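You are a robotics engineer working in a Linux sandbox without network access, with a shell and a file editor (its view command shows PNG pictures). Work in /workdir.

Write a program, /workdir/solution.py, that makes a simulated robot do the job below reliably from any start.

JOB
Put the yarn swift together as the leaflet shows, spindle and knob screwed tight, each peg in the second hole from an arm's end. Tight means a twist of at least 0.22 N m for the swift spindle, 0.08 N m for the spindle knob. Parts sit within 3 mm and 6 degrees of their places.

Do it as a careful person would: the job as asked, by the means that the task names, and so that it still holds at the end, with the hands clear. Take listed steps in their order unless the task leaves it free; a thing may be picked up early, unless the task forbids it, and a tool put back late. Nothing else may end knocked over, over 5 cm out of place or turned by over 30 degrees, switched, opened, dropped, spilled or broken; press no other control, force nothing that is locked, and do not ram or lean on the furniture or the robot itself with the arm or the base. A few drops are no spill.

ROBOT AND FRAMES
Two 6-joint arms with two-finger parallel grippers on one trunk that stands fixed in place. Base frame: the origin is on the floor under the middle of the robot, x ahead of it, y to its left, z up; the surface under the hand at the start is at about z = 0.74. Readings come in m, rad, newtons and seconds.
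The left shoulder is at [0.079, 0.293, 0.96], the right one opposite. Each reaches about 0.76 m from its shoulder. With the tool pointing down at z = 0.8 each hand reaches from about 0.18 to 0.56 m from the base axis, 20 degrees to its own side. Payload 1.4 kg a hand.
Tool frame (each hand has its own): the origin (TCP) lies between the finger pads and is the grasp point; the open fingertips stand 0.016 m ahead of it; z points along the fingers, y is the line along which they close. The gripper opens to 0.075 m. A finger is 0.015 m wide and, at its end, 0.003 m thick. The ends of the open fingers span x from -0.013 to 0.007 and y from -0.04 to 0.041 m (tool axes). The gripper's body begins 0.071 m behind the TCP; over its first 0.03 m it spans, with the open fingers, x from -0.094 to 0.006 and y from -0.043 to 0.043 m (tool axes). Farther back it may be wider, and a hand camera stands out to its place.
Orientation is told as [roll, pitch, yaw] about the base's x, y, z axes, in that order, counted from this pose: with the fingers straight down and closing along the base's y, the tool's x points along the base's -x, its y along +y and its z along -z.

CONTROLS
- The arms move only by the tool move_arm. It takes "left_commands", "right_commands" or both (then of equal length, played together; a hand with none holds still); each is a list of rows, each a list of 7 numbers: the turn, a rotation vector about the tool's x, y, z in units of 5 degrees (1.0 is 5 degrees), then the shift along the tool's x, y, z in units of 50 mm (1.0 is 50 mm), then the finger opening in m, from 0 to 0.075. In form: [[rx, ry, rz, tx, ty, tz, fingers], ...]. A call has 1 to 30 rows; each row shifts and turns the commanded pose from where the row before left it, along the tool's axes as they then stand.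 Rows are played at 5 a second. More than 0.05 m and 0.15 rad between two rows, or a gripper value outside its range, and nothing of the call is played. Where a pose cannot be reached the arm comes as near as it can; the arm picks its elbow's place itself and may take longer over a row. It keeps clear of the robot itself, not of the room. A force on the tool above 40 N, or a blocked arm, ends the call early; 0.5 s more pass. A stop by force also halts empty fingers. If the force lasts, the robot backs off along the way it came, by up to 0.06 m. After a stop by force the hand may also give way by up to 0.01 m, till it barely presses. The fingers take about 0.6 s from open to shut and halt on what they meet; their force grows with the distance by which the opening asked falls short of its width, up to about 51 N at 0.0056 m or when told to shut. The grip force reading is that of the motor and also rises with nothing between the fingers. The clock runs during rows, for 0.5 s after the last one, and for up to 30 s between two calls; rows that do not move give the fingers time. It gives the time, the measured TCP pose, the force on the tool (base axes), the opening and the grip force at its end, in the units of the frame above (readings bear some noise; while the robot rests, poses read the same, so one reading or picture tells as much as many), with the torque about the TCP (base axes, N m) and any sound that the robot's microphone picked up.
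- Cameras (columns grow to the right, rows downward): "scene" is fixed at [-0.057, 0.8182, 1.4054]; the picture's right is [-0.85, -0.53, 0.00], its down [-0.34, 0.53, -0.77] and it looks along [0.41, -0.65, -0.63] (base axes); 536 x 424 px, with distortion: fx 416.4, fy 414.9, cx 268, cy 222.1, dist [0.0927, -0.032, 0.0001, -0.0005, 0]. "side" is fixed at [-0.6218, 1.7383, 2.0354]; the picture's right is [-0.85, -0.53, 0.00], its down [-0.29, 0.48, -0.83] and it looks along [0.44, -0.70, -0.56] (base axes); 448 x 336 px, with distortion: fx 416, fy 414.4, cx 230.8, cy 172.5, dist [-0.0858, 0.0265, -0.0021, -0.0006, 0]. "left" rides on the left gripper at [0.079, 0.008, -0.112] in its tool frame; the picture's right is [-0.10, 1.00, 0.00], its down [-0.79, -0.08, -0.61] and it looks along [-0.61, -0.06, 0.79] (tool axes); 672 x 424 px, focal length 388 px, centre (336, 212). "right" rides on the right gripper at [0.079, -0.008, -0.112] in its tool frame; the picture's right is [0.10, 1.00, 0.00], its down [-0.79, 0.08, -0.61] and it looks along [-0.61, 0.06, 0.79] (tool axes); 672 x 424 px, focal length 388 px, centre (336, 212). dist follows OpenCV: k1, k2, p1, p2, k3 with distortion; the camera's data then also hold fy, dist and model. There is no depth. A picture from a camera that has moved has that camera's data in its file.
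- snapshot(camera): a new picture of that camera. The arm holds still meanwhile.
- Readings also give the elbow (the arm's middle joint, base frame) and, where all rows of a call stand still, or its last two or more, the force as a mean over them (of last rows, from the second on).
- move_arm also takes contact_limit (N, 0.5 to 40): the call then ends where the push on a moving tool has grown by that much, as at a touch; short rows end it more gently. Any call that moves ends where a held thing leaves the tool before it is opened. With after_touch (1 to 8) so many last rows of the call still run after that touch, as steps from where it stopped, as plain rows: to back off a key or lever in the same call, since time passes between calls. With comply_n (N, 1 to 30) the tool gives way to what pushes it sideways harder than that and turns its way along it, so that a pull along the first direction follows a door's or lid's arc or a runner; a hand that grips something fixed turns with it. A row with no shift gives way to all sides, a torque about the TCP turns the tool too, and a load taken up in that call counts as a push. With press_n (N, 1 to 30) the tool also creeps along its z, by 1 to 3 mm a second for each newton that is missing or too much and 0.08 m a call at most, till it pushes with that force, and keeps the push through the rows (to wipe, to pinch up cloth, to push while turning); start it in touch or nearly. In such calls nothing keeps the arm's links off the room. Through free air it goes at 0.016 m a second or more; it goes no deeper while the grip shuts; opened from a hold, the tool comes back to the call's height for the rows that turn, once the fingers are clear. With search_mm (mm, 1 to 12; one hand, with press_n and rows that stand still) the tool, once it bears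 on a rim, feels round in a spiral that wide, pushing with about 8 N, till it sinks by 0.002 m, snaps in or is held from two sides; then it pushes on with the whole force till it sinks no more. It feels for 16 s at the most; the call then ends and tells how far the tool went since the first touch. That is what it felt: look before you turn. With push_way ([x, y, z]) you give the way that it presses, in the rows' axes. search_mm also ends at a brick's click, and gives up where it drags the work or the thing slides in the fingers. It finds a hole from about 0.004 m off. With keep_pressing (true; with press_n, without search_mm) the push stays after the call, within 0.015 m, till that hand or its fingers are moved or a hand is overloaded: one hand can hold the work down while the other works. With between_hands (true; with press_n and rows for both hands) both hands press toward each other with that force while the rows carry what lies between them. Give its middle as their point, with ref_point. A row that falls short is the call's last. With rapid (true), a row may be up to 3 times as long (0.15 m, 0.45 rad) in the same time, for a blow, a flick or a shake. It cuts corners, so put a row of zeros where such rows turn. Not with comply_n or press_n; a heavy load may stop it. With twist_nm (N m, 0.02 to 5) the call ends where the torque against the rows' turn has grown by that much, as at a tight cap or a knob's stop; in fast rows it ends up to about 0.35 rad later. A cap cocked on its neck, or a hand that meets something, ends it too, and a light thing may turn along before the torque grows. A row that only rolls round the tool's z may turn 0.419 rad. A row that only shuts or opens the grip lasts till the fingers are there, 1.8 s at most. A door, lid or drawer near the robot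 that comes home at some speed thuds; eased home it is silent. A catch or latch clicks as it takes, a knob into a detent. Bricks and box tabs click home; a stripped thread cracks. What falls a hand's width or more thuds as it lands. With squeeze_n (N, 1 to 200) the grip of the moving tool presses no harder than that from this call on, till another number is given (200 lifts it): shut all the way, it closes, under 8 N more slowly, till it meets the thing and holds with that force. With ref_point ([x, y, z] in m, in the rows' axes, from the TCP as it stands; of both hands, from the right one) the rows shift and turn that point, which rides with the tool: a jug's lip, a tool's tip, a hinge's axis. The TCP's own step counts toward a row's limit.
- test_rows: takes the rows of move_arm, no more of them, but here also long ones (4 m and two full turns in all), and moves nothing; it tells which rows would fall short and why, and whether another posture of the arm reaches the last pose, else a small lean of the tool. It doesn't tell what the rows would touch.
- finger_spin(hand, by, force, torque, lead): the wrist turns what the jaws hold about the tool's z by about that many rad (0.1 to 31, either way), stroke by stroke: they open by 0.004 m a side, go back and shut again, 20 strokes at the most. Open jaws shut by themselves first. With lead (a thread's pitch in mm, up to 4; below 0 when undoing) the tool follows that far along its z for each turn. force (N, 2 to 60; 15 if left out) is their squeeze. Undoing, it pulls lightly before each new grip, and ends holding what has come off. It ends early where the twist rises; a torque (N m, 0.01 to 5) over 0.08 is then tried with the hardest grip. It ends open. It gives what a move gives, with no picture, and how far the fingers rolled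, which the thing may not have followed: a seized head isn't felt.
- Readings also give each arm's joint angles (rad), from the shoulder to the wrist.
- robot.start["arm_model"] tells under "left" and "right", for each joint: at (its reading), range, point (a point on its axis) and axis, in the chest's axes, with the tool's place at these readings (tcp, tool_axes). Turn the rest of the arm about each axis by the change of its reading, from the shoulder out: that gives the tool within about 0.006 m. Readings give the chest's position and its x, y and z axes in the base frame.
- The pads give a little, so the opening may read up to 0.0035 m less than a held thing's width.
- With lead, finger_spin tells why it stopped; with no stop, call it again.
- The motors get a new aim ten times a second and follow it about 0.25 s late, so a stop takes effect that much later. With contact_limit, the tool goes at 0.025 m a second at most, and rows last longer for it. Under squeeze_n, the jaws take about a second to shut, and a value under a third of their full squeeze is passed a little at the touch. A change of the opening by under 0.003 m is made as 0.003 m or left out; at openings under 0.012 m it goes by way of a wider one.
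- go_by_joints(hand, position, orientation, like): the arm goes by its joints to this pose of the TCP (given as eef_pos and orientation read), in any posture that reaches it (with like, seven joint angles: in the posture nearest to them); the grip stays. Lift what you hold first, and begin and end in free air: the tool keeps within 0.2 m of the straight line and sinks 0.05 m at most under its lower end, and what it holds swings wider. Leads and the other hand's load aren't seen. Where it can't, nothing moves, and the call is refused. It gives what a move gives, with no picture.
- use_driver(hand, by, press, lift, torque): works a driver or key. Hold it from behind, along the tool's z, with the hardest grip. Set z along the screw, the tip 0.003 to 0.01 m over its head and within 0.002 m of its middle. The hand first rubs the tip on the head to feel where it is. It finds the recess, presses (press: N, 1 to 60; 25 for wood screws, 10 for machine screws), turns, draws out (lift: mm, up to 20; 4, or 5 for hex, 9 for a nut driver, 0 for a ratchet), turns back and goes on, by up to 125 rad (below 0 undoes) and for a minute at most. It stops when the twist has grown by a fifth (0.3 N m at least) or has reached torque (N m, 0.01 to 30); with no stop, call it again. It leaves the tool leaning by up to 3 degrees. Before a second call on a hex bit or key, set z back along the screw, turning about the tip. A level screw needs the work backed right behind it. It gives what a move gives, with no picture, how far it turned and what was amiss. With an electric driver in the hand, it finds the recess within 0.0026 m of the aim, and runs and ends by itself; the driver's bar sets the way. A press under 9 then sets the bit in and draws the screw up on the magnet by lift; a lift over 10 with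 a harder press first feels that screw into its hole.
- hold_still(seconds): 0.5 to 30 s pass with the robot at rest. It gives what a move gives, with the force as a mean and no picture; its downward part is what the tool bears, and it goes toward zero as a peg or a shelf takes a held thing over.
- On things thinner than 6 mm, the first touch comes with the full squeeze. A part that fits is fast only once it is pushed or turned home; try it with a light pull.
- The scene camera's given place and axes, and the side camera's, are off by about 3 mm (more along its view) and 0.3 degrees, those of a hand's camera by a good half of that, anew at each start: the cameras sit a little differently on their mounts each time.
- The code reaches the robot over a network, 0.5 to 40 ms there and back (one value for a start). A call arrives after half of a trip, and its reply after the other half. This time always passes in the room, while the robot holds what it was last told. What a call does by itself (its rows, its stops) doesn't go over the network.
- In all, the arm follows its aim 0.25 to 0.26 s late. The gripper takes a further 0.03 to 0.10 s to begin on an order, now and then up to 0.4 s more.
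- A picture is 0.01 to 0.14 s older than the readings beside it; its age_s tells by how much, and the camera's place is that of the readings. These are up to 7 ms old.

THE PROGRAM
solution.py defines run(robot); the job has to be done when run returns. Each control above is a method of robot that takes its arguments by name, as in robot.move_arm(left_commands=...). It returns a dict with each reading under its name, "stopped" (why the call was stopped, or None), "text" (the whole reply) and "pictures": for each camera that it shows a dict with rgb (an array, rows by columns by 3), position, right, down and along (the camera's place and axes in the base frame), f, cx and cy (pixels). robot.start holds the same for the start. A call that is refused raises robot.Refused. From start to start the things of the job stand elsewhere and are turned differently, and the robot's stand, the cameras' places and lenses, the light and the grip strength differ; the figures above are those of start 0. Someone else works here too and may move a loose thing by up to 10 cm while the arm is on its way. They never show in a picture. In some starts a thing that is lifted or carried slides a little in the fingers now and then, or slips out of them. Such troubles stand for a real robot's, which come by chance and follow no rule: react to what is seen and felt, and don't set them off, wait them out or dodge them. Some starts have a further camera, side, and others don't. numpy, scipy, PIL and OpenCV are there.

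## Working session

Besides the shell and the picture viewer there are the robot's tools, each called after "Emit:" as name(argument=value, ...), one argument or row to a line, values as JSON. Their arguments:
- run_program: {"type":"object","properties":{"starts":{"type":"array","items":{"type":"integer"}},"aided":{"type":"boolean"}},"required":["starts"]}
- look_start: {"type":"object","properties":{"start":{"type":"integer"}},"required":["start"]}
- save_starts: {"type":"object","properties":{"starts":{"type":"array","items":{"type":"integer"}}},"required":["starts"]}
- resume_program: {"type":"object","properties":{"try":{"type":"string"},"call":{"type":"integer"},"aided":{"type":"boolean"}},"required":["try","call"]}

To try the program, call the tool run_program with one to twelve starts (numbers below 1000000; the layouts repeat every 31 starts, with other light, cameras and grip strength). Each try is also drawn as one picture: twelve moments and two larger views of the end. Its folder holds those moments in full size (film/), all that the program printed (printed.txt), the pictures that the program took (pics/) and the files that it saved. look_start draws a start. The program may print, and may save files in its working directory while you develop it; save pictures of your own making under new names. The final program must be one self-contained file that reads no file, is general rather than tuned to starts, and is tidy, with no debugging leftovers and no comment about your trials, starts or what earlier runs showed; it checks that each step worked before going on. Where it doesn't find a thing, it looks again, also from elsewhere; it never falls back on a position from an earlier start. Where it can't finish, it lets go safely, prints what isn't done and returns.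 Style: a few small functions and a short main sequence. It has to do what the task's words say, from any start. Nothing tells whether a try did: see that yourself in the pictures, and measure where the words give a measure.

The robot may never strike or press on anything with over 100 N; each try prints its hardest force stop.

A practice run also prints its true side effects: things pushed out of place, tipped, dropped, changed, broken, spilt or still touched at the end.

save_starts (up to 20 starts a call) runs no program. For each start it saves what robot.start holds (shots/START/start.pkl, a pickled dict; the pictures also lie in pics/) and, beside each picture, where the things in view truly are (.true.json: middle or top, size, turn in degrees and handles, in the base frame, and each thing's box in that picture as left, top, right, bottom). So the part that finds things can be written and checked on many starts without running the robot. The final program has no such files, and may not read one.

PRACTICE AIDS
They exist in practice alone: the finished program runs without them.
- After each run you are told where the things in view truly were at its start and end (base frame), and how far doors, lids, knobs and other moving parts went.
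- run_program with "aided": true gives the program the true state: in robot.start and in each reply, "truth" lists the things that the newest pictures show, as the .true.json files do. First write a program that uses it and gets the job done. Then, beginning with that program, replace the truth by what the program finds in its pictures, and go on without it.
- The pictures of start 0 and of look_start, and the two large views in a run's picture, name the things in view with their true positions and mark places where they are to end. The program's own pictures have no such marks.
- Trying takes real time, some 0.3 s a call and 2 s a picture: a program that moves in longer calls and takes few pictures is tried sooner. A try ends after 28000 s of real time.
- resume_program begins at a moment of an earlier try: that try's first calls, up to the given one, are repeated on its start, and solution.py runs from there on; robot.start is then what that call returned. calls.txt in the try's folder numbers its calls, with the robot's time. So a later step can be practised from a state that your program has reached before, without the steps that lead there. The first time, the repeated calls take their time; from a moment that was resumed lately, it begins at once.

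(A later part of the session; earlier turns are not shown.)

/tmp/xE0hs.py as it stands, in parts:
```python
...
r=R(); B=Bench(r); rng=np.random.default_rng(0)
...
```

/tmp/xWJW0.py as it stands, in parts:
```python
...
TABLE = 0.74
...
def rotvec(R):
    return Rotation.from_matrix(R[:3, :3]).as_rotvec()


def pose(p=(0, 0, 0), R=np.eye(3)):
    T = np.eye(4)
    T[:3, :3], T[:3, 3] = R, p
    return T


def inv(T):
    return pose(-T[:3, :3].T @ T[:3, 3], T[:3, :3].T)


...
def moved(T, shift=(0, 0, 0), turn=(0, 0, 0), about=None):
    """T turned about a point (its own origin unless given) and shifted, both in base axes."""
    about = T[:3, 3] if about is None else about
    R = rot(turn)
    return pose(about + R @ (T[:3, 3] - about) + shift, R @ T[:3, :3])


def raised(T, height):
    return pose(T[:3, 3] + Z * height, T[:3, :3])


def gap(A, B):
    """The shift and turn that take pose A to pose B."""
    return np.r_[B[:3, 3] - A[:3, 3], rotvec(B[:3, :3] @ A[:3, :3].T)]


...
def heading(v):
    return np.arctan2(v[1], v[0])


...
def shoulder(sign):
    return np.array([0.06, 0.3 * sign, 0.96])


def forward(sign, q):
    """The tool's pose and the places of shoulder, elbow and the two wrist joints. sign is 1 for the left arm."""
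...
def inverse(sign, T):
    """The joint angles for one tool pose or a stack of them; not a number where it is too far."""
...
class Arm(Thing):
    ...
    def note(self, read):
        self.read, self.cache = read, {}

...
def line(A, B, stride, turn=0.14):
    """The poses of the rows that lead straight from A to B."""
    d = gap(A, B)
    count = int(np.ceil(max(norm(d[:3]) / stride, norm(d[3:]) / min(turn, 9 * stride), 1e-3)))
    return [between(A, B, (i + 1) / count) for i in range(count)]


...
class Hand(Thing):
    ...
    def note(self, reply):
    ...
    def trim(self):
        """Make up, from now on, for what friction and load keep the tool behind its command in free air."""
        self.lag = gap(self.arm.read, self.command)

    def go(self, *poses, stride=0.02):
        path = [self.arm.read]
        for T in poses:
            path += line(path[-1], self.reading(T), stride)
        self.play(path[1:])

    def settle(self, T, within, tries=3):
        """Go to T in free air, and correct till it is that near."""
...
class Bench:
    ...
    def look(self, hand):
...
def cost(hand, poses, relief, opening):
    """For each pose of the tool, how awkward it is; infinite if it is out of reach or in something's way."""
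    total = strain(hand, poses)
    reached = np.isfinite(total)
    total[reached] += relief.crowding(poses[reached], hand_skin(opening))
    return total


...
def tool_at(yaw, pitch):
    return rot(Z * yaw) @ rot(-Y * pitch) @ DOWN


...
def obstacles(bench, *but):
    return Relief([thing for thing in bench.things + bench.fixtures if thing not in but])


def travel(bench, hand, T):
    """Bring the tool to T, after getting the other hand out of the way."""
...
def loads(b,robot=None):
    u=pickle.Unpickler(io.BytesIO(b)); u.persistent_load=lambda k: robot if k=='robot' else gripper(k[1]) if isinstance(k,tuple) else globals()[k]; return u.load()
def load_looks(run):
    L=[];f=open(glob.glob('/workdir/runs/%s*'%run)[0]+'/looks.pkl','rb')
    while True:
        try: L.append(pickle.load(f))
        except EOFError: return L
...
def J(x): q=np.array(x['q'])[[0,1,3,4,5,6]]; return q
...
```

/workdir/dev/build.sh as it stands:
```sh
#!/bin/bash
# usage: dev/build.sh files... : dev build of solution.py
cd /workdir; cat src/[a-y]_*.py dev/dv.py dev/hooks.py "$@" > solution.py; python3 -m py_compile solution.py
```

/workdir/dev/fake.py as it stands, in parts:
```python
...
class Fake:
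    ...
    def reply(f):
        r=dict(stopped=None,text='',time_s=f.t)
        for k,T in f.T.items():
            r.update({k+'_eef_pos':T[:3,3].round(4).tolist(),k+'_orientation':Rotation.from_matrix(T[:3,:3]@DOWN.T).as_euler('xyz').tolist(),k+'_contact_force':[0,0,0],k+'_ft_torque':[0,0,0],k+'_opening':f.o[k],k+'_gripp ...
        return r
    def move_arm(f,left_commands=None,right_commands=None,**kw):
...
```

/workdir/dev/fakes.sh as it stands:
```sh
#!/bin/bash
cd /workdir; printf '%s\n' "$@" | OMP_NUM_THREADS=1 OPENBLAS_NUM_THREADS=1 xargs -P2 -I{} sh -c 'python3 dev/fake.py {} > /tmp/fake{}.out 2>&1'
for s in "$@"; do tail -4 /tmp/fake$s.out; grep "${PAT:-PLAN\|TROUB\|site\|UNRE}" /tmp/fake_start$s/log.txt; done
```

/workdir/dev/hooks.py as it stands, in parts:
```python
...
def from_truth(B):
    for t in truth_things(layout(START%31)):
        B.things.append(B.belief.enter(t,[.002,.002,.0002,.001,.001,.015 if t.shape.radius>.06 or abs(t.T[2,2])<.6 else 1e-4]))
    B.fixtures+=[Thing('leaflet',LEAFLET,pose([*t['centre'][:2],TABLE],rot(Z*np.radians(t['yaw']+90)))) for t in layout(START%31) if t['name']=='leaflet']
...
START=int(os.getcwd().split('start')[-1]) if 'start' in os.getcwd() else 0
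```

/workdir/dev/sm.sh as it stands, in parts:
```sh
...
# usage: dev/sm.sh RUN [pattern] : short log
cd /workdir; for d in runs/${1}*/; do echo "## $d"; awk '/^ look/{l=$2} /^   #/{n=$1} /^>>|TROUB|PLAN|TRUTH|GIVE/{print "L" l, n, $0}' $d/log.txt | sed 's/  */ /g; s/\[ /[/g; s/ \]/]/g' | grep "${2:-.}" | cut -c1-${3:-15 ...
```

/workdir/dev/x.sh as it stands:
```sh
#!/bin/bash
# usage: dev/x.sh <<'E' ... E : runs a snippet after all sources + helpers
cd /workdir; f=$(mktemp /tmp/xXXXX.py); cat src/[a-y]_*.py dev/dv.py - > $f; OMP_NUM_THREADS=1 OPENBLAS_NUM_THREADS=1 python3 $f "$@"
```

```bash
cd /workdir; for s in 0 8 15 17 1 2 3 7; do echo "## $s"; grep -h "^>>\|press_n\|TROUB" runs/015_start$s/log.txt | sed 's/  */ /g; s/\[ /[/g; s/{.press_n.: \([0-9]*\).*push_way[^}]*}/P\1/; s/, /,/g; s/true .*est-true.*//' | cut -c1-330; done
```

```text
## 0
TROUBLE the ring is not where it was
>> ring hover off [1. 0.2 1.9] tilt [-0.1 0.1] 
 #22 46.4s l 2r P5 [0.4313,-0.0111,0.8619] F [0.2,1.0,5.3] M [0.04,0.0,-0.06] g 0.0284 51 left_mean force: [-0.76,0.63,5.68] | right_mean force: [0.05,0.03,-0.01] | the left tool went since the first touch: [-0.0026,0.0003,-0.0005]
>> ring felt off [1.6 -1.6 1.7] tilt [-1.9 -3.9] 
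>> ring hover off [1. 1.9 0.9] tilt [0. 0.3] 
 #32 70.4s l 2r P3 [0.4375,-0.0124,0.8629] F [0.4,0.0,6.2] M [0.02,0.04,0.01] g 0.0284 51 left_mean force: [-0.4,0.34,3.93] | right_mean force: [0.04,0.09,-0.06] | the left tool went since the first touch: [0.0034,-0.0033,0.001]
>> ring felt off [5.1 -3.2 2.4] tilt [-1.4 -2. ] 
>> ring hover off [-1. 0. 1.3] tilt [-0. -0.2] 
 #41 86.0s l 2r P8 [0.4279,-0.0023,0.824] F [0.1,0.8,0.0] M [-0.05,0.01,-0.03] g 0.0283 51 left_mean force: [-0.55,0.24,5.99] | right_mean force: [-0.04,0.11,0.08] | the left tool went since the first touch: [-0.0085,0.009,-0.0394] | stopped in row 2 (left hand): it sank and bears again,or is held from two sides; the commanded p
>> ring felt off [-3.7 3.5 -36.9] tilt [-1.1 -1.3] 
>> ring hover off [1. -3.6 2.4] tilt [-0.1 -0.3] 
 #51 110.3s l 2r P5 [0.4285,-0.0098,0.8616] F [0.5,0.7,5.9] M [0.06,0.05,-0.03] g 0.0283 51 left_mean force: [-0.39,0.42,5.51] | right_mean force: [0.01,0.01,0.0] | the left tool went since the first touch: [-0.0001,-0.0002,0.0001]
>> ring felt off [2.2 -5. 2.1] tilt [-2.5 -4.4] 
## 8
>> ring hover off [-1.5 -0.9 0.8] tilt [0.2 0.1] 
 #19 47.1s r 2r P5 [0.5198,-0.1353,0.8503] F [2.1,1.6,5.1] M [0.0,0.01,-0.01] g 0.0267 59 left_mean force: [0.06,-0.24,-0.01] | right_mean force: [-0.9,-0.4,5.39] | the right tool went since the first touch: [-0.0025,-0.0032,-0.001]
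>> ring felt off [1.4 0.7 1.1] tilt [3.9 -3.9] 
>> ring hover off [-1.6 1. 3.5] tilt [-0.1 0.2] 
 #28 71.4s r 2r P3 [0.5216,-0.1364,0.8513] F [-0.3,0.9,3.6] M [0.03,-0.04,0.0] g 0.0267 59 left_mean force: [0.06,-0.18,0.04] | right_mean force: [-0.74,-0.17,3.75] | the right tool went since the first touch: [-0.0003,-0.0033,-0.0002]
>> ring felt off [1.6 0.3 1.4] tilt [2.2 -2.6] 
>> ring hover off [-1. -1.7 3.6] tilt [-0.1 -0.2] 
 #38 96.5s r 2r P8 [0.5283,-0.1307,0.8502] F [-2.8,-2.2,8.0] M [0.05,-0.03,0.02] g 0.0267 59 left_mean force: [0.02,-0.16,0.06] | right_mean force: [-1.78,-0.97,7.79] | the right tool went since the first touch: [0.0014,0.0006,0.0]
>> ring felt off [10.1 4.5 2.3] tilt [4.6 -5.5] 
>> ring hover off [1.8 1.5 0.9] tilt [-0. 0.1] 
 #48 121.9s r 2r P5 [0.5246,-0.1334,0.8503] F [-0.8,1.4,5.3] M [-0.05,0.04,0.0] g 0.0267 59 left_mean force: [-0.04,-0.12,-0.04] | right_mean force: [-0.43,-0.22,5.34] | the right tool went since the first touch: [-0.0016,-0.002,-0.0003]
>> ring felt off [4.6 3.6 1.7] tilt [4. -4.5] 
## 15
>> ring hover off [0. 0.3 4.9] tilt [-0.1 0.1] 
 #18 38.3s l 2r P5 [0.528,0.0142,0.8592] F [-2.9,2.0,6.1] M [-0.03,0.02,-0.02] g 0.0282 59 left_mean force: [-0.79,0.4,5.36] | right_mean force: [-0.06,0.27,0.02] | the left tool went since the first touch: [0.0046,-0.0012,0.0006]
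>> ring felt off [8.1 -3.7 2.7] tilt [-2.8 -4. ] 
>> ring hover off [0.4 2.2 1.3] tilt [0.1 0.2] 
 #28 52.9s l 2r P3 [0.5167,0.0195,0.8209] F [-0.2,0.1,0.3] M [0.02,-0.04,0.01] g 0.0279 60 left_mean force: [0.36,-0.42,2.31] | right_mean force: [-0.12,0.3,-0.03] | the left tool went since the first touch: [-0.0045,0.0007,-0.0386] | stopped in row 2 (left hand): it sank and bears again,or is held from two sides; the commanded 
>> ring felt off [-1.9 0.2 -37.1] tilt [-0.6 -1. ] 
>> ring hover off [-1.9 1. 1. ] tilt [0.2 0.2] 
 #37 77.9s l 2r P8 [0.5196,0.0182,0.8439] F [0.2,0.4,7.6] M [0.0,-0.08,-0.07] g 0.0277 60 left_mean force: [-1.19,0.43,7.45] | right_mean force: [0.06,0.09,-0.04] | the left tool went since the first touch: [0.0014,0.0004,-0.0016]
>> ring felt off [3.4 -2.2 -10.9] tilt [-2.5 2.7] 
>> ring hover off [1.7 -1.4 0.2] tilt [-0. -0.1] 
 #47 103.6s l 2r P5 [0.5321,0.0119,0.855] F [-0.8,0.6,6.9] M [0.06,0.04,-0.01] g 0.0271 60 left_mean force: [-1.2,0.44,5.22] | right_mean force: [0.02,0.0,-0.06] | the left tool went since the first touch: [0.0048,-0.0003,-0.0012]
>> ring felt off [14.9 -7.6 -0.2] tilt [-3.8 -6.4] 
## 17
>> ring hover off [-0.7 -0. 1.9] tilt [0. 0.2] 
 #18 25.8s l 2r P5 [0.4582,0.0045,0.8298] F [-0.7,-0.8,0.7] M [0.01,0.04,0.0] g 0.0287 54 left_mean force: [-0.43,-0.03,2.6] | right_mean force: [0.07,-0.05,0.07] | the left tool went since the first touch: [-0.004,0.0038,-0.0386] | stopped in row 2 (left hand): it sank and bears again,or is held from two sides; the commanded po
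>> ring felt off [-0.9 0.9 -39. ] tilt [-0.5 -0.7] 
>> ring hover off [1.5 1.6 1.6] tilt [0. 0.3] 
 #28 51.0s l 2r P3 [0.4646,-0.0002,0.8675] F [-0.1,0.4,3.8] M [0.02,0.08,-0.04] g 0.0287 54 left_mean force: [-0.37,0.26,3.79] | right_mean force: [0.02,0.05,-0.02] | the left tool went since the first touch: [-0.0003,-0.0003,0.0]
>> ring felt off [8.5 -4.4 2. ] tilt [-2.9 -3.6] 
>> ring hover off [-1.1 0.7 1. ] tilt [-0.1 -0. ] 
 #37 76.0s l 2r P8 [0.4555,0.0024,0.8274] F [0.7,0.2,4.7] M [-0.02,-0.13,-0.08] g 0.0286 54 left_mean force: [0.04,0.23,6.1] | right_mean force: [0.08,-0.01,0.03] | the left tool went since the first touch: [-0.0007,0.0002,-0.0014]
>> ring felt off [0.4 -0.1 -37.1] tilt [-1.1 -1.1] 
>> ring hover off [-0.1 -1.3 0.4] tilt [0.4 0. ] 
 #47 92.4s l 2r P5 [0.4712,-0.0035,0.8636] F [1.0,-0.8,-0.1] M [-0.02,0.02,0.0] g 0.0269 54 left_mean force: [-0.53,0.45,4.59] | right_mean force: [0.1,-0.01,0.0] | the left tool went since the first touch: [0.0037,0.0005,-0.0056] | stopped in row 2 (left hand): it sank and bears again,or is held from two sides; the commanded po
>> ring felt off [14. -8.6 -4.4] tilt [-3.8 -6.1] 
## 1
>> peg hover off [0.4 1.9 2.6] tilt [0.2 -0.2] 
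 #19 42.1s r 2r P5 [0.3199,0.1562,0.8047] F [0.1,-2.7,7.5] M [-0.19,0.12,0.11] g 0.0122 54 left_mean force: [-0.11,-0.41,-0.08] | right_mean force: [-0.42,-0.35,5.26] | the right tool went since the first touch: [0.0012,-0.0017,0.0002]
>> peg felt off [3.2 5.9 -12.9] tilt [5.5 -4.3] 
>> peg hover off [-1.2 -0.1 1.5] tilt [-0.3 -0.1] 
 #28 62.1s r 2r P3 [0.3181,0.1583,0.8057] F [0.3,-0.8,0.1] M [0.03,-0.03,0.01] g 0.0122 54 left_mean force: [0.0,-0.3,-0.05] | right_mean force: [-0.14,-0.43,3.6] | the right tool went since the first touch: [-0.0058,-0.003,-0.0137] | stopped in row 2 (right hand): it sank and bears again,or is held from two sides; the commanded
>> peg felt off [0.1 -0.2 -12.5] tilt [2.3 -2. ] 
>> peg hover off [-0.6 -2.1 0.8] tilt [-0.2 0.2] 
 #36 85.7s r 2r P8 [0.3213,0.1698,0.8047] F [0.8,-1.6,8.9] M [-0.11,0.05,-0.06] g 0.0122 54 left_mean force: [0.04,-0.06,0.07] | right_mean force: [-0.37,-0.94,7.52] | the right tool went since the first touch: [-0.0004,0.0002,0.0012]
>> peg felt off [4.5 11.5 -12.5] tilt [9.7 -7.1] 
>> peg hover off [2. 0.2 1. ] tilt [-0.4 -0. ] 
 #44 110.4s r 2r P5 [0.3326,0.178,0.8051] F [-0.4,-1.3,5.4] M [-0.11,0.07,0.01] g 0.0122 54 left_mean force: [0.02,-0.03,0.04] | right_mean force: [-0.6,-0.71,5.33] | the right tool went since the first touch: [0.0005,-0.001,0.0011]
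>> peg felt off [1.6 5.4 -13.9] tilt [6.9 -4. ] 
## 2
>> peg hover off [-0.7 -1. 1.9] tilt [0.1 -0.3] 
 #18 43.6s l 2r P5 [0.2008,-0.2297,0.8255] F [0.5,-0.2,7.0] M [0.01,0.02,-0.01] g 0.0134 52 left_mean force: [0.12,0.43,5.33] | left hand out of reach,approached as far as the arm can: row 2 (row 2: the arm would meet the robot's body; short by 0.0 m and 0.0 rad) | right_mean force: [0.28,-0.27,0.1] | the left tool went since th
>> peg felt off [0.6 -10. 0.5] tilt [-7.7 -2.4] 
>> peg hover off [1.4 -1.3 1.3] tilt [0.2 0. ] 
 #27 52.7s l 2r P3 [0.2074,-0.2357,0.8141] F [0.1,-0.1,-0.1] M [-0.02,0.0,0.0] g 0.0134 52 left_mean force: [-0.35,0.65,2.29] | right_mean force: [0.08,-0.15,0.11] | the left tool went since the first touch: [0.0012,-0.0022,-0.0127] | stopped in row 2 (left hand): it sank and bears again,or is held from two sides; the commanded 
>> peg felt off [-0.1 -0.4 -13. ] tilt [-1.4 -0.5] 
>> peg hover off [0.9 0.6 2.4] tilt [-0.1 0. ] 
 #36 76.8s l 2r P8 [0.2094,-0.2422,0.8118] F [0.7,-3.9,7.5] M [0.5,0.13,-0.09] g 0.0134 51 left_mean force: [0.02,0.13,7.46] | left hand out of reach,approached as far as the arm can: row 2 (row 2: the arm would meet the robot's body; short by 0.0 m and 0.0 rad) | right_mean force: [0.0,-0.07,0.01] | the left tool went since the
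>> peg felt off [-0.9 -5. -13. ] tilt [-10.7 -2.6] 
>> peg hover off [-3.1 -1.3 2.2] tilt [0.2 0.1] 
 #45 100.7s l 2r P5 [0.2059,-0.2542,0.8255] F [0.9,0.1,7.2] M [0.1,-0.05,0.02] g 0.0134 52 left_mean force: [0.1,0.39,5.29] | left hand out of reach,approached as far as the arm can: row 2 (row 2: the arm would meet the robot's body; short by 0.0 m and 0.0 rad) | right_mean force: [0.02,-0.02,-0.01] | the left tool went since th
>> peg felt off [-2.5 -9.8 -0. ] tilt [-8.8 -3.1] 
## 3
>> peg hover off [-0.6 0.6 0.8] tilt [-0.1 0. ] 
 #18 45.0s r 2r P5 [0.3045,0.2447,0.8046] F [-0.8,0.9,5.3] M [-0.16,0.06,-0.03] g 0.0122 52 left_mean force: [0.05,-0.18,0.18] | right_mean force: [-0.21,-0.09,5.04] | the right tool went since the first touch: [-0.0001,-0.0011,0.0]
>> peg felt off [0.5 1.2 -12.9] tilt [5.4 -1.7] 
>> peg hover off [-0.6 1.8 1.8] tilt [-0.1 -0. ] 
 #27 68.9s r 2r P3 [0.3013,0.2556,0.8193] F [0.1,-1.5,4.7] M [-0.11,-0.02,0.0] g 0.0122 52 left_mean force: [-0.04,-0.13,0.11] | right_mean force: [-0.04,-0.36,3.77] | the right tool went since the first touch: [-0.0002,0.0002,0.0002]
>> peg felt off [-0.8 3.1 1.2] tilt [3.6 -2.9] 
>> peg hover off [-0.8 -2.7 -0.7] tilt [-0.3 0.3] 
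 #36 93.7s r 2r P8 [0.3101,0.262,0.8048] F [0.6,1.8,6.8] M [-0.06,0.06,0.03] g 0.0122 52 left_mean force: [0.07,-0.08,0.1] | right_mean force: [-0.26,-0.01,6.87] | the right tool went since the first touch: [0.0003,-0.0015,0.0009]
>> peg felt off [4.5 11. -12.2] tilt [11.8 -4.9] 
>> peg hover off [1.8 -0.1 3.2] tilt [-0.6 0.1] 
 #44 117.8s r 2r P5 [0.3178,0.2731,0.82] F [-0.5,0.9,6.2] M [-0.14,-0.02,0.04] g 0.0122 52 left_mean force: [-0.04,-0.14,0.1] | right_mean force: [-0.43,-0.67,5.08] | the right tool went since the first touch: [0.001,-0.0004,0.0006]
>> peg felt off [4.4 13. 0.1] tilt [8.5 -4.4] 
## 7
>> peg hover off [-1. 0.4 1.3] tilt [-0. 0.2] 
 #19 48.1s r 2r P5 [0.2439,0.2257,0.8194] F [0.2,-0.2,5.6] M [-0.17,0.13,0.08] g 0.0122 59 left_mean force: [0.34,0.41,0.05] | right_mean force: [-0.04,-0.05,5.12] | the right tool went since the first touch: [0.0015,-0.0013,0.0001]
>> peg felt off [0.3 -0. -12.7] tilt [4.9 -0.8] 
>> peg hover off [-3.5 1.7 1.8] tilt [0. 0.1] 
 #28 70.5s r 2r P3 [0.241,0.2297,0.8339] F [-2.0,-3.1,5.9] M [-0.11,0.04,0.03] g 0.0122 59 left_mean force: [0.19,0.32,0.06] | right_mean force: [-0.12,-0.2,3.96] | the right tool went since the first touch: [0.0015,-0.0021,0.0002]
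>> peg felt off [-2.8 2.6 0.9] tilt [5.3 -1.3] 
>> peg hover off [-0.6 -1.8 1. ] tilt [-0.3 -0.1] 
 #36 93.8s r 2r P8 [0.2507,0.2378,0.8211] F [-0.9,1.0,7.9] M [-0.25,0.15,-0.03] g 0.0122 59 left_mean force: [0.2,0.28,-0.02] | right_mean force: [-0.24,-0.08,7.46] | the right tool went since the first touch: [0.0017,-0.0016,0.0011]
>> peg felt off [0.4 7.6 -12.3] tilt [11.1 -2.8] 
>> peg hover off [2.5 1.4 -1.7] tilt [-0.1 -0.1] 
 #46 119.3s r 2r P5 [0.2518,0.241,0.8359] F [0.4,-0.5,8.8] M [-0.17,0.02,-0.02] g 0.0120 59 left_mean force: [0.09,0.18,-0.01] | right_mean force: [-0.24,-0.5,5.2] | the right tool went since the first touch: [0.0006,-0.0004,0.0005]
>> peg felt off [3.6 3.2 1.8] tilt [8.9 -3.3] 
```

```bash
cd /workdir; dev/x.sh <<'E'
class Rob: pass
rows=[]
for d in sorted(glob.glob('runs/013_*'))+sorted(glob.glob('runs/015_*')):
    for l in load_looks(os.path.basename(d)):
        try: B=loads(l['state'])
        except Exception as e: print(e); break
        h=B.hands[l['side']=='right']; r=h.reply
        q=inverse(h.sign,h.arm.read); qc=inverse(h.sign,h.command)
        if np.isnan(q).any() or np.isnan(qc).any(): continue
        T=forward(h.sign,q)[0]; J=np.column_stack([gap(T,forward(h.sign,q+1e-5*e)[0])/1e-5 for e in np.eye(6)])
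        w=np.r_[r[h.name+'_contact_force'],r[h.name+'_ft_torque']]
        rows.append(np.r_[int(d.split('start')[-1]),h.sign,q-qc,J.T@w,w,q])
R=np.array(rows); np.save('/tmp/comp.npy',R); print(R.shape)
import matplotlib; matplotlib.use('Agg')
E
python3 - <<'E'
import numpy as np,cv2
R=np.load('/tmp/comp.npy')
im=np.full((700,1200,3),255,np.uint8)
for j in range(6):
    x,y=R[:,2+j],R[:,8+j]; sx=np.percentile(np.abs(x),99)*1.2; sy=np.percentile(np.abs(y),99)*1.2
    ox,oy=200+400*(j%3),175+350*(j//3)
    cv2.line(im,(ox-190,oy),(ox+190,oy),(200,200,200));cv2.line(im,(ox,oy-165),(ox,oy+165),(200,200,200))
    for a,b,s in zip(x,y,R[:,0]):
        if abs(a)<sx and abs(b)<sy: cv2.circle(im,(int(ox+a/sx*190),int(oy-b/sy*165)),2,[int(s*77%200),int(s*131%200),int(s*53%255)],-1)
    cv2.putText(im,'j%d x%.3f y%.2f'%(j+1,sx,sy),(ox-190,oy-150),0,.5,(0,0,0))
    print(j,np.polyfit(x,y,1))
cv2.imwrite('/workdir/m.png',im)
E
```

```text
(575, 26)
0 [ 1.17145841e+01 -2.22884702e-03]
1 [25.41549903  0.03819321]
2 [35.14269674  0.0551895 ]
3 [0.26846118 0.01582226]
4 [4.30942842 0.00547806]
5 [1.86501303 0.00991504]Traceback (most recent call last):
  File "/tmp/xSbGR.py", line 1316, in <module>
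    import matplotlib; matplotlib.use('Agg')
    ^^^^^^^^^^^^^^^^^
ModuleNotFoundError: No module named 'matplotlib'
```

View /workdir/m.png

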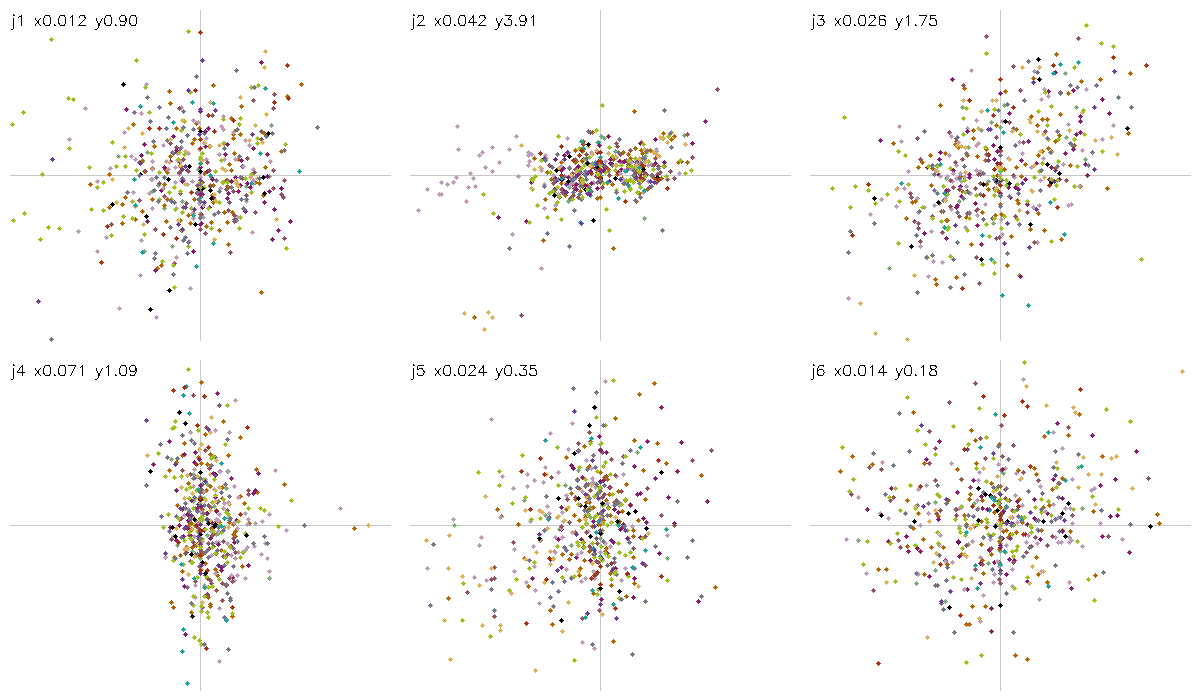

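```bash
cd /workdir; cat > exp/e9.py <<'E'
def run(robot):
    B=Bench(Rob(robot)); from_truth(B); L,R=B.hands
    B.look(L); B.look(R)
    pitch,rel_yaw={0:(0,0),1:(.3,0),2:(.7,0),3:(.45,.9),7:(.2,-.9),8:(-.2,0)}[START%31]
    rel=obstacles(B); c=[]
    for h in B.hands:
        S=np.array([pose([x,y,TABLE+.018],tool_at(heading(np.array([x,y])-shoulder(h.sign)[:2])+rel_yaw,pitch)) for x in np.arange(.3,.56,.01) for y in np.arange(-.3,.5,.01)])
        k=cost(h,S,rel,0.03); c.append((k.min(),h,S[k.argmin()]))
    _,h,T=min(c,key=lambda c:c[0]); h.grip=0.0
    travel(B,h,raised(T,.015)); B.look(h); h.trim(); h.go(raised(T,.003)); h.settle(raised(T,0.003),.001)
    D=[]; base=h.command
    for d in [(0,0,0),(0,0,-5),(0,0,-9),(0,0,-13),(0,0,-18),(0,0,-23),(5,0,-23),(-5,0,-23),(0,0,-23),(0,5,-23),(0,-5,-23),(0,0,-23),(0,0,-13),(0,0,-9),(0,0,-5),(0,0,0)]:
        h.lag=np.zeros(6); C=moved(base,np.array(d)/1000)
        s=inv(h.command)@C; row=[*map(float,np.r_[np.degrees(rotvec(s))/5,s[:3,3]/.05]),0.0]
        h.note(h.robot.move_arm(**{h.name+'_commands':[row]+[[0,0,0,0,0,0,0.0]]*4})); h.command=C
        D.append(dict(d=d,C=C,sign=h.sign,read=h.arm.read,r={k:v for k,v in h.reply.items() if k not in('pictures','truth')}))
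        if d in[(0,0,-9),(0,0,-23)]: B.look(h)
    pickle.dump(D,open('press.pkl','wb'))
E
dev/build.sh exp/e9.py; dev/fakes.sh 0 1 2 3 7 8
```

```text
  File "/workdir/dev/fake.py", line 23, in move_arm
    elif f.o[k]>0 and not f.hand(k).held: f.o[k]=sys._getframe(4).f_locals.get('width',.03)
                                                 ~~~~~~~~~~~~~^^^
ValueError: call stack is not deep enough
  File "/workdir/dev/fake.py", line 23, in move_arm
    elif f.o[k]>0 and not f.hand(k).held: f.o[k]=sys._getframe(4).f_locals.get('width',.03)
                                                 ~~~~~~~~~~~~~^^^
ValueError: call stack is not deep enough
  File "/workdir/dev/fake.py", line 23, in move_arm
    elif f.o[k]>0 and not f.hand(k).held: f.o[k]=sys._getframe(4).f_locals.get('width',.03)
                                                 ~~~~~~~~~~~~~^^^
ValueError: call stack is not deep enough
  File "/workdir/dev/fake.py", line 23, in move_arm
    elif f.o[k]>0 and not f.hand(k).held: f.o[k]=sys._getframe(4).f_locals.get('width',.03)
                                                 ~~~~~~~~~~~~~^^^
ValueError: call stack is not deep enough
  File "/workdir/dev/fake.py", line 23, in move_arm
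    elif f.o[k]>0 and not f.hand(k).held: f.o[k]=sys._getframe(4).f_locals.get('width',.03)
                                                 ~~~~~~~~~~~~~^^^
ValueError: call stack is not deep enough
  File "/workdir/dev/fake.py", line 23, in move_arm
    elif f.o[k]>0 and not f.hand(k).held: f.o[k]=sys._getframe(4).f_locals.get('width',.03)
                                                 ~~~~~~~~~~~~~^^^
ValueError: call stack is not deep enough
```

Emit:
run_program(
  starts=[0,2,3,7],
  aided=true,
)

```text
start 0: the program ran to its end; ended at 40 s after 30 calls; force stops 0; side effects: none; picture: runs/016_start0/film.png
truly, at the start (base frame, m): lower swift foot middle [0.457, 0.128, 0.752], turned -178.0 degrees; upper swift foot middle [0.398, 0.408, 0.752], turned 114.0 degrees; bearing ring middle [0.365, 0.224, 0.745], turned 70.0 degrees; swift arm middle [0.223, 0.357, 0.748], turned 88.0 degrees; swift arm middle [0.238, -0.128, 0.748], turned -103.0 degrees; yarn peg middle [0.376, -0.072, 0.805], turned -92.0 degrees; yarn peg middle [0.432, -0.074, 0.805], turned -92.0 degrees; yarn peg middle [0.374, -0.127, 0.805], turned -92.0 degrees; yarn peg middle [0.429, -0.129, 0.805], turned -92.0 degrees; swift spindle middle [0.435, -0.005, 0.795], turned -92.0 degrees; spindle knob middle [0.522, 0.011, 0.751], turned -37.0 degrees; peg block middle [0.404, -0.058, 0.755], turned -92.0 degrees; leaflet middle [0.734, 0.13, 0.873], turned -90.0 degrees
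truly, at the end (base frame, m): lower swift foot middle [0.457, 0.128, 0.752], turned -178.0 degrees; upper swift foot middle [0.398, 0.408, 0.752], turned 114.0 degrees; bearing ring middle [0.365, 0.224, 0.745], turned 70.0 degrees; swift arm middle [0.223, 0.357, 0.748], turned 88.0 degrees; swift arm middle [0.238, -0.128, 0.748], turned -103.0 degrees; yarn peg middle [0.376, -0.072, 0.805], turned -92.0 degrees; yarn peg middle [0.432, -0.074, 0.805], turned -92.0 degrees; yarn peg middle [0.429, -0.129, 0.805], turned -92.0 degrees; swift spindle middle [0.435, -0.005, 0.795], turned -92.0 degrees; spindle knob middle [0.522, 0.011, 0.751], turned -37.0 degrees; peg block middle [0.404, -0.058, 0.755], turned -92.0 degrees; leaflet middle [0.734, 0.13, 0.873], turned -90.0 degrees; red t-shirt middle [0.395, -0.72, 0.742], its own corners (two of the hem, then the upper outer ends) [[0.177, -0.587, 0.742], [0.204, -0.887, 0.743], [0.516, -0.94, 0.743], [0.475, -0.481, 0.743]], the middle of its top edge [0.574, -0.704, 0.742], 100% lying open

start 2: the program ran to its end; ended at 43 s after 29 calls; force stops 0; side effects: none; picture: runs/016_start2/film.png
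truly, at the start (base frame, m): lower swift foot middle [0.402, 0.175, 0.752], turned 2.0 degrees; upper swift foot middle [0.457, 0.398, 0.752], turned 44.0 degrees; bearing ring middle [0.65, -0.178, 0.745], turned -158.0 degrees; swift arm middle [0.217, 0.422, 0.748], turned -97.0 degrees; swift arm middle [0.219, -0.081, 0.748], turned -94.0 degrees; yarn peg middle [0.393, -0.133, 0.805], turned -120.0 degrees; yarn peg middle [0.441, -0.161, 0.805], turned -120.0 degrees; yarn peg middle [0.365, -0.18, 0.805], turned -120.0 degrees; yarn peg middle [0.413, -0.208, 0.805], turned -120.0 degrees; swift spindle middle [0.551, 0.083, 0.757], turned 163.0 degrees; spindle knob middle [0.442, 0.089, 0.751], turned -119.0 degrees; peg block middle [0.425, -0.134, 0.755], turned -120.0 degrees
truly, at the end (base frame, m): lower swift foot middle [0.402, 0.175, 0.752], turned 2.0 degrees; upper swift foot middle [0.457, 0.398, 0.752], turned 44.0 degrees; bearing ring middle [0.65, -0.178, 0.745], turned -158.0 degrees; swift arm middle [0.217, 0.422, 0.748], turned -97.0 degrees; swift arm middle [0.219, -0.081, 0.748], turned -94.0 degrees; yarn peg middle [0.393, -0.133, 0.805], turned -120.0 degrees; yarn peg middle [0.441, -0.161, 0.805], turned -120.0 degrees; yarn peg middle [0.365, -0.18, 0.805], turned -120.0 degrees; yarn peg middle [0.413, -0.208, 0.805], turned -120.0 degrees; swift spindle middle [0.551, 0.083, 0.757], turned 163.0 degrees; spindle knob middle [0.442, 0.089, 0.751], turned -119.0 degrees; peg block middle [0.425, -0.134, 0.755], turned -120.0 degrees; leaflet middle [0.734, 0.18, 0.873], turned -90.0 degrees; red t-shirt middle [0.395, -0.67, 0.742], its own corners (two of the hem, then the upper outer ends) [[0.177, -0.537, 0.742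], [0.204, -0.837, 0.743], [0.516, -0.89, 0.743], [0.475, -0.431, 0.743]], the middle of its top edge [0.574, -0.654, 0.742], 100% lying open

start 3: the program ran to its end; ended at 40 s after 27 calls; force stops 0; side effects: none; picture: runs/016_start3/film.png
truly, at the start (base frame, m): lower swift foot middle [0.455, 0.13, 0.752], turned 0.0 degrees; upper swift foot middle [0.491, 0.3, 0.752], turned -151.0 degrees; bearing ring middle [0.473, -0.021, 0.745], turned 69.0 degrees; swift arm middle [0.289, 0.375, 0.748], turned -85.0 degrees; swift arm middle [0.265, -0.064, 0.748], turned -91.0 degrees; yarn peg middle [0.439, -0.213, 0.805], turned -101.0 degrees; yarn peg middle [0.494, -0.224, 0.805], turned -101.0 degrees; yarn peg middle [0.428, -0.267, 0.805], turned -101.0 degrees; yarn peg middle [0.483, -0.278, 0.805], turned -101.0 degrees; swift spindle middle [0.611, 0.053, 0.757], turned 131.0 degrees; spindle knob middle [0.571, -0.054, 0.751], turned -144.0 degrees; peg block middle [0.469, -0.203, 0.755], turned -101.0 degrees
truly, at the end (base frame, m): lower swift foot middle [0.455, 0.13, 0.752], turned 0.0 degrees; upper swift foot middle [0.491, 0.3, 0.752], turned -151.0 degrees; bearing ring middle [0.473, -0.021, 0.745], turned 69.0 degrees; swift arm middle [0.289, 0.375, 0.748], turned -85.0 degrees; swift arm middle [0.265, -0.064, 0.748], turned -91.0 degrees; yarn peg middle [0.439, -0.213, 0.805], turned -101.0 degrees; yarn peg middle [0.494, -0.224, 0.805], turned -101.0 degrees; yarn peg middle [0.428, -0.267, 0.805], turned -101.0 degrees; yarn peg middle [0.483, -0.278, 0.805], turned -101.0 degrees; swift spindle middle [0.611, 0.053, 0.757], turned 131.0 degrees; spindle knob middle [0.571, -0.054,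 0.751], turned -144.0 degrees; peg block middle [0.469, -0.203, 0.755], turned -101.0 degrees

start 7: the program ran to its end; ended at 39 s after 27 calls; force stops 0; side effects: none; picture: runs/016_start7/film.png
truly, at the start (base frame, m): lower swift foot middle [0.386, 0.078, 0.752], turned -5.0 degrees; upper swift foot middle [0.471, 0.327, 0.752], turned 145.0 degrees; bearing ring middle [0.353, -0.047, 0.745], turned -10.0 degrees; swift arm middle [0.239, 0.34, 0.748], turned -82.0 degrees; swift arm middle [0.251, -0.18, 0.748], turned -98.0 degrees; yarn peg middle [0.443, -0.252, 0.805], turned -65.0 degrees; yarn peg middle [0.494, -0.228, 0.805], turned -65.0 degrees; yarn peg middle [0.467, -0.302, 0.805], turned -65.0 degrees; yarn peg middle [0.517, -0.278, 0.805], turned -65.0 degrees; swift spindle middle [0.498, -0.083, 0.757], turned -15.0 degrees; spindle knob middle [0.565, -0.011, 0.751], turned -7.0 degrees; red t-shirt middle [0.395, -0.77, 0.742], its own corners (two of the hem, then the upper outer ends) [[0.177, -0.637, 0.742], [0.204, -0.937, 0.743], [0.516, -0.99, 0.743], [0.475, -0.531, 0.743]], the middle of its top edge [0.574, -0.754, 0.742], 100% lying open; peg block middle [0.462, -0.227, 0.755], turned -65.0 degrees; leaflet middle [0.718, 0.019, 0.873], turned -88.0 degrees
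truly, at the end (base frame, m): lower swift foot middle [0.386, 0.078, 0.752], turned -5.0 degrees; upper swift foot middle [0.471, 0.327, 0.752], turned 145.0 degrees; bearing ring middle [0.353, -0.047, 0.745], turned -10.0 degrees; swift arm middle [0.239, 0.34, 0.748], turned -82.0 degrees; swift arm middle [0.251, -0.18, 0.748], turned -98.0 degrees; yarn peg middle [0.443, -0.252, 0.805], turned -65.0 degrees; yarn peg middle [0.494, -0.228, 0.805], turned -65.0 degrees; yarn peg middle [0.467, -0.302, 0.805], turned -65.0 degrees; yarn peg middle [0.517, -0.278, 0.805], turned -65.0 degrees; swift spindle middle [0.498, -0.083, 0.757], turned -15.0 degrees; spindle knob middle [0.565, -0.011, 0.751], turned -7.0 degrees; leaflet middle [0.718, 0.019, 0.873], turned -88.0 degrees; red t-shirt middle [0.395, -0.77, 0.742], its own corners (two of the hem, then the upper outer ends) [[0.177, -0.637, 0.742], [0.204, -0.937, 0.743], [0.516, -0.99, 0.743], [0.475, -0.531, 0.743]], the middle of its top edge [0.574, -0.754, 0.742], 100% lying open
```

```bash
cd /workdir; dev/x.sh <<'E'
np.set_printoptions(precision=1)
A=[]
for s in (0,2,3,7):
    D=pickle.load(open('runs/016_start%d/press.pkl'%s,'rb')); print('##',s, np.degrees(inverse(D[0]['sign'],D[0]['read'])))
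    for d in D:
        side='left' if d['sign']>0 else 'right'; r=d['r']; sg=d['sign']
        q=inverse(sg,d['read']); qc=inverse(sg,d['C']); T=forward(sg,q)[0]
        J=np.column_stack([gap(T,forward(sg,q+1e-5*e)[0])/1e-5 for e in np.eye(6)])
        F=np.array(r[side+'_mean force'] if side+'_mean force' in r else r[side+'_contact_force']); M=np.cross(T[:3,2]*.016,F)
        tau=J.T@np.r_[F,M]; A.append(np.r_[q-qc,tau])
        if s in(2,7): print(d['d'],'dp',(d['read'][:3,3]-D[0]['read'][:3,3])*1000,'dq',(q-qc)*1000,'F',F,'tau',(tau*10))
A=np.array(A)
for j in range(6): print(j,np.polyfit(A[:,6+j],A[:,j],1)**[-1,1]*[1,1000])
E
```

```text
## 0 [12.4 42.6 99.  37.1 87.9 -2.3]
## 2 [31.  46.1 99.9 -8.1 88.9  2.6]
(0, 0, 0) dp [0. 0. 0.] dq [ 4.9 -4.2 -5.   8.9  7.5  5.6] F [ 0.1 -0.1  0.5] tau [ 0.4 -2.7 -2.1 -1.  -0.2  0. ]
(0, 0, -5) dp [ 0.5 -0.2 -3.2] dq [ 4.4 -7.9 -5.5 11.1  6.5  6.6] F [-0.6  0.1  0.6] tau [ 1.5 -1.9  0.3  0.4 -0.5  0.1]
(0, 0, -9) dp [ 0.7  0.3 -4.5] dq [  2.4 -15.3  -5.1  18.    3.2   5.2] F [-2.1  0.7  3.4] tau [  2.8 -12.9  -2.6  -0.   -1.1   0.3]
(0, 0, -13) dp [ 0.7  0.3 -4.9] dq [  2.5 -25.2  -3.8  25.6   3.3   5.2] F [-4.2  2.2  6.1] tau [  1.7 -21.4  -1.    2.   -1.    0.2]
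(0, 0, -18) dp [ 0.6 -0.1 -5.4] dq [  3.3 -37.   -4.1  37.7   3.9   5.8] F [-4.7  2.4  8.4] tau [  2.4 -32.4  -6.6  -0.2  -1.3   0.3]
(0, 0, -23) dp [ 0.4 -0.3 -5.9] dq [  4.  -49.5  -3.   49.    4.3   6.3] F [-8.   4.6 11.4] tau [  1.2 -39.6  -1.    4.2  -1.1   0.2]
(5, 0, -23) dp [ 1.   0.3 -5.8] dq [  6.8 -57.5   6.1  59.8   3.7   8.9] F [-9.7  5.2 12.5] tau [  3.4 -41.4   2.4   7.   -2.    0.4]
(-5, 0, -23) dp [-0.7 -1.7 -5.7] dq [  0.6 -42.3 -10.7  36.5  -3.1   0.3] F [-6.   4.2 12.4] tau [ -2.2 -48.4 -11.3  -1.7  -0.   -0. ]
(0, 0, -23) dp [ 0.2 -0.5 -5.8] dq [  3.6 -51.5   5.7  35.4   1.    4.2] F [-8.8  5.3 11.6] tau [  0.5 -38.3   2.6   6.   -1.    0.2]
(0, 5, -23) dp [ 0.7  0.8 -5.8] dq [  8.4 -45.7  -6.   39.9  -0.8   7.8] F [-6.3  3.3 10.5] tau [  2.7 -39.4  -6.2   0.6  -1.7   0.4]
(0, -5, -23) dp [-0.7 -2.4 -5.7] dq [ -1.6 -56.1   9.6  44.1  -3.5  -0.1] F [-8.8  5.7 11.8] tau [ -1.1 -39.1   2.6   6.4  -0.4   0. ]
(0, 0, -23) dp [ 0.4 -0.7 -5.5] dq [  3.6 -49.7  -5.4  52.5   0.7   4.6] F [-6.5  3.3 11.7] tau [  3.1 -44.9  -9.2  -0.3  -1.8   0.4]
(0, 0, -13) dp [ 0.7 -0.1 -4.7] dq [  2.5 -24.8  -6.2  28.5   1.3   5.2] F [-3.5  1.8  6.6] tau [  1.5 -26.   -6.1  -0.6  -0.9   0.2]
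(0, 0, -9) dp [ 0.7 -0.2 -4.5] dq [  2.7 -14.6  -6.5  18.5   1.4   5.3] F [-2.9  1.6  4.8] tau [  0.8 -17.9  -2.8   0.5  -0.6   0.1]
(0, 0, -5) dp [ 0.4 -0.5 -4.4] dq [ 3.6 -4.6 -5.7  7.9  1.7  4.6] F [-2.   0.8  2.3] tau [ 2.  -7.3  1.   1.5 -0.8  0.2]
(0, 0, 0) dp [ 0.2 -0.9 -3.9] dq [ 4.2  6.9 -4.1 -6.3  1.2  5. ] F [ 1.1 -0.7 -0.6] tau [ 0.1  0.2 -3.1 -2.   0.   0. ]
## 3 [ 48.3  42.7  98.   23.3  65.5 -52.5]
## 7 [ 10.3  41.4  99.6  29.3  81.8 -52.5]
(0, 0, 0) dp [0. 0. 0.] dq [ 2.5 -4.5 -2.7  1.8  0.  -2.5] F [-1.1  0.1  0.4] tau [ 0.5  0.8  3.7  2.8 -0.2  0.4]
(0, 0, -5) dp [-0.8  0.9 -2.7] dq [ 0.4 -9.8 -4.8 13.5 -0.9 -3.3] F [-1.4  0.1  3.1] tau [ 0.5 -9.2 -1.1  3.   0.   0.4]
(0, 0, -9) dp [-0.8  0.8 -3. ] dq [  0.6 -18.5  -6.8  24.3  -0.8  -3.1] F [-1.4 -0.3  3.9] tau [  2.2 -12.5  -3.1   2.7  -0.7   0.5]
(0, 0, -13) dp [-0.7  0.5 -3.2] dq [  1.3 -27.3  -9.5  35.6  -0.7  -2.4] F [-1.8 -0.1  6.6] tau [  1.4 -21.9  -6.9   3.5  -0.1   0.6]
(0, 0, -18) dp [-0.7  0.4 -3.5] dq [  2.2 -37.9 -13.   51.    1.   -1.8] F [-3.   0.4  8.4] tau [  0.2 -26.2  -5.4   6.6   0.5   0.9]
(0, 0, -23) dp [-0.9  0.4 -4.1] dq [  2.  -49.1 -14.4  64.2   0.4  -2. ] F [-3.6  0.1 11.5] tau [  2.1 -37.4 -10.1   7.4  -0.1   1.2]
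(5, 0, -23) dp [-0.5  0.6 -4.3] dq [  3.  -51.   -9.2  75.5  -0.2   1.5] F [-4.3  0.4 11.5] tau [  1.3 -35.7  -6.8   9.8   0.3   1.5]
(-5, 0, -23) dp [-1.1  0.1 -3.8] dq [  0.3 -43.6 -26.9  60.8  -0.6  -2. ] F [-0.7 -0.1 11.7] tau [  0.7 -44.5 -22.7  -0.5   0.6   0. ]
(0, 0, -23) dp [-0.9  0.2 -4. ] dq [  2.6 -51.6  -9.7  57.6   1.7   5.1] F [-3.5  0.3 10.6] tau [  1.1 -33.9  -8.3   7.4   0.3   1.1]
(0, 5, -23) dp [-0.9  1.4 -4.1] dq [  9.7 -50.  -12.7  57.4  -1.6  15.4] F [-3.4 -0.9 12.4] tau [  5.8 -41.6 -13.4   6.3  -1.7   1.3]
(0, -5, -23) dp [-1.  -1.7 -4.2] dq [ -4.  -50.  -11.8  61.9   3.9   5.8] F [-3.4  0.6 11.5] tau [  0.  -37.5 -10.6   7.1   0.9   1. ]
(0, 0, -23) dp [-0.7  0.4 -4.4] dq [  2.6 -47.7 -15.1  60.9   4.8  16.4] F [-3.1 -0.2 11.6] tau [  2.9 -38.6 -12.2   6.1  -0.4   1. ]
(0, 0, -13) dp [-0.8  0.8 -3.3] dq [  1.7 -26.1 -11.1  35.6   4.3  13.5] F [-1.1 -0.8  7.3] tau [  3.9 -26.4 -11.8   1.2  -1.1   0.4]
(0, 0, -9) dp [-0.8  0.7 -3. ] dq [  1.9 -17.1  -9.4  24.9   4.4  13.7] F [-0.4 -0.7  4.5] tau [  3.  -17.1  -8.7  -0.   -0.9   0.2]
(0, 0, -5) dp [-0.6  0.5 -2.8] dq [ 2.3 -7.3 -8.7 14.7  4.1 12.1] F [-0.2 -0.4  3. ] tau [  1.7 -11.6  -5.8  -0.   -0.5   0.1]
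(0, 0, 0) dp [-0.6  0.5 -2.3] dq [ 2.6  3.6 -6.7  3.   4.1  7.3] F [ 0.8 -0.7  0.4] tau [ 2.3 -3.5 -4.6 -2.4 -1.  -0.2]
0 [80.3  0.6]
1 [79.7  0.4]
2 [94.1 -0.4]
3 [22.6 20.7]
4 [45.   1.6]
5 [19.2  3.4]
```

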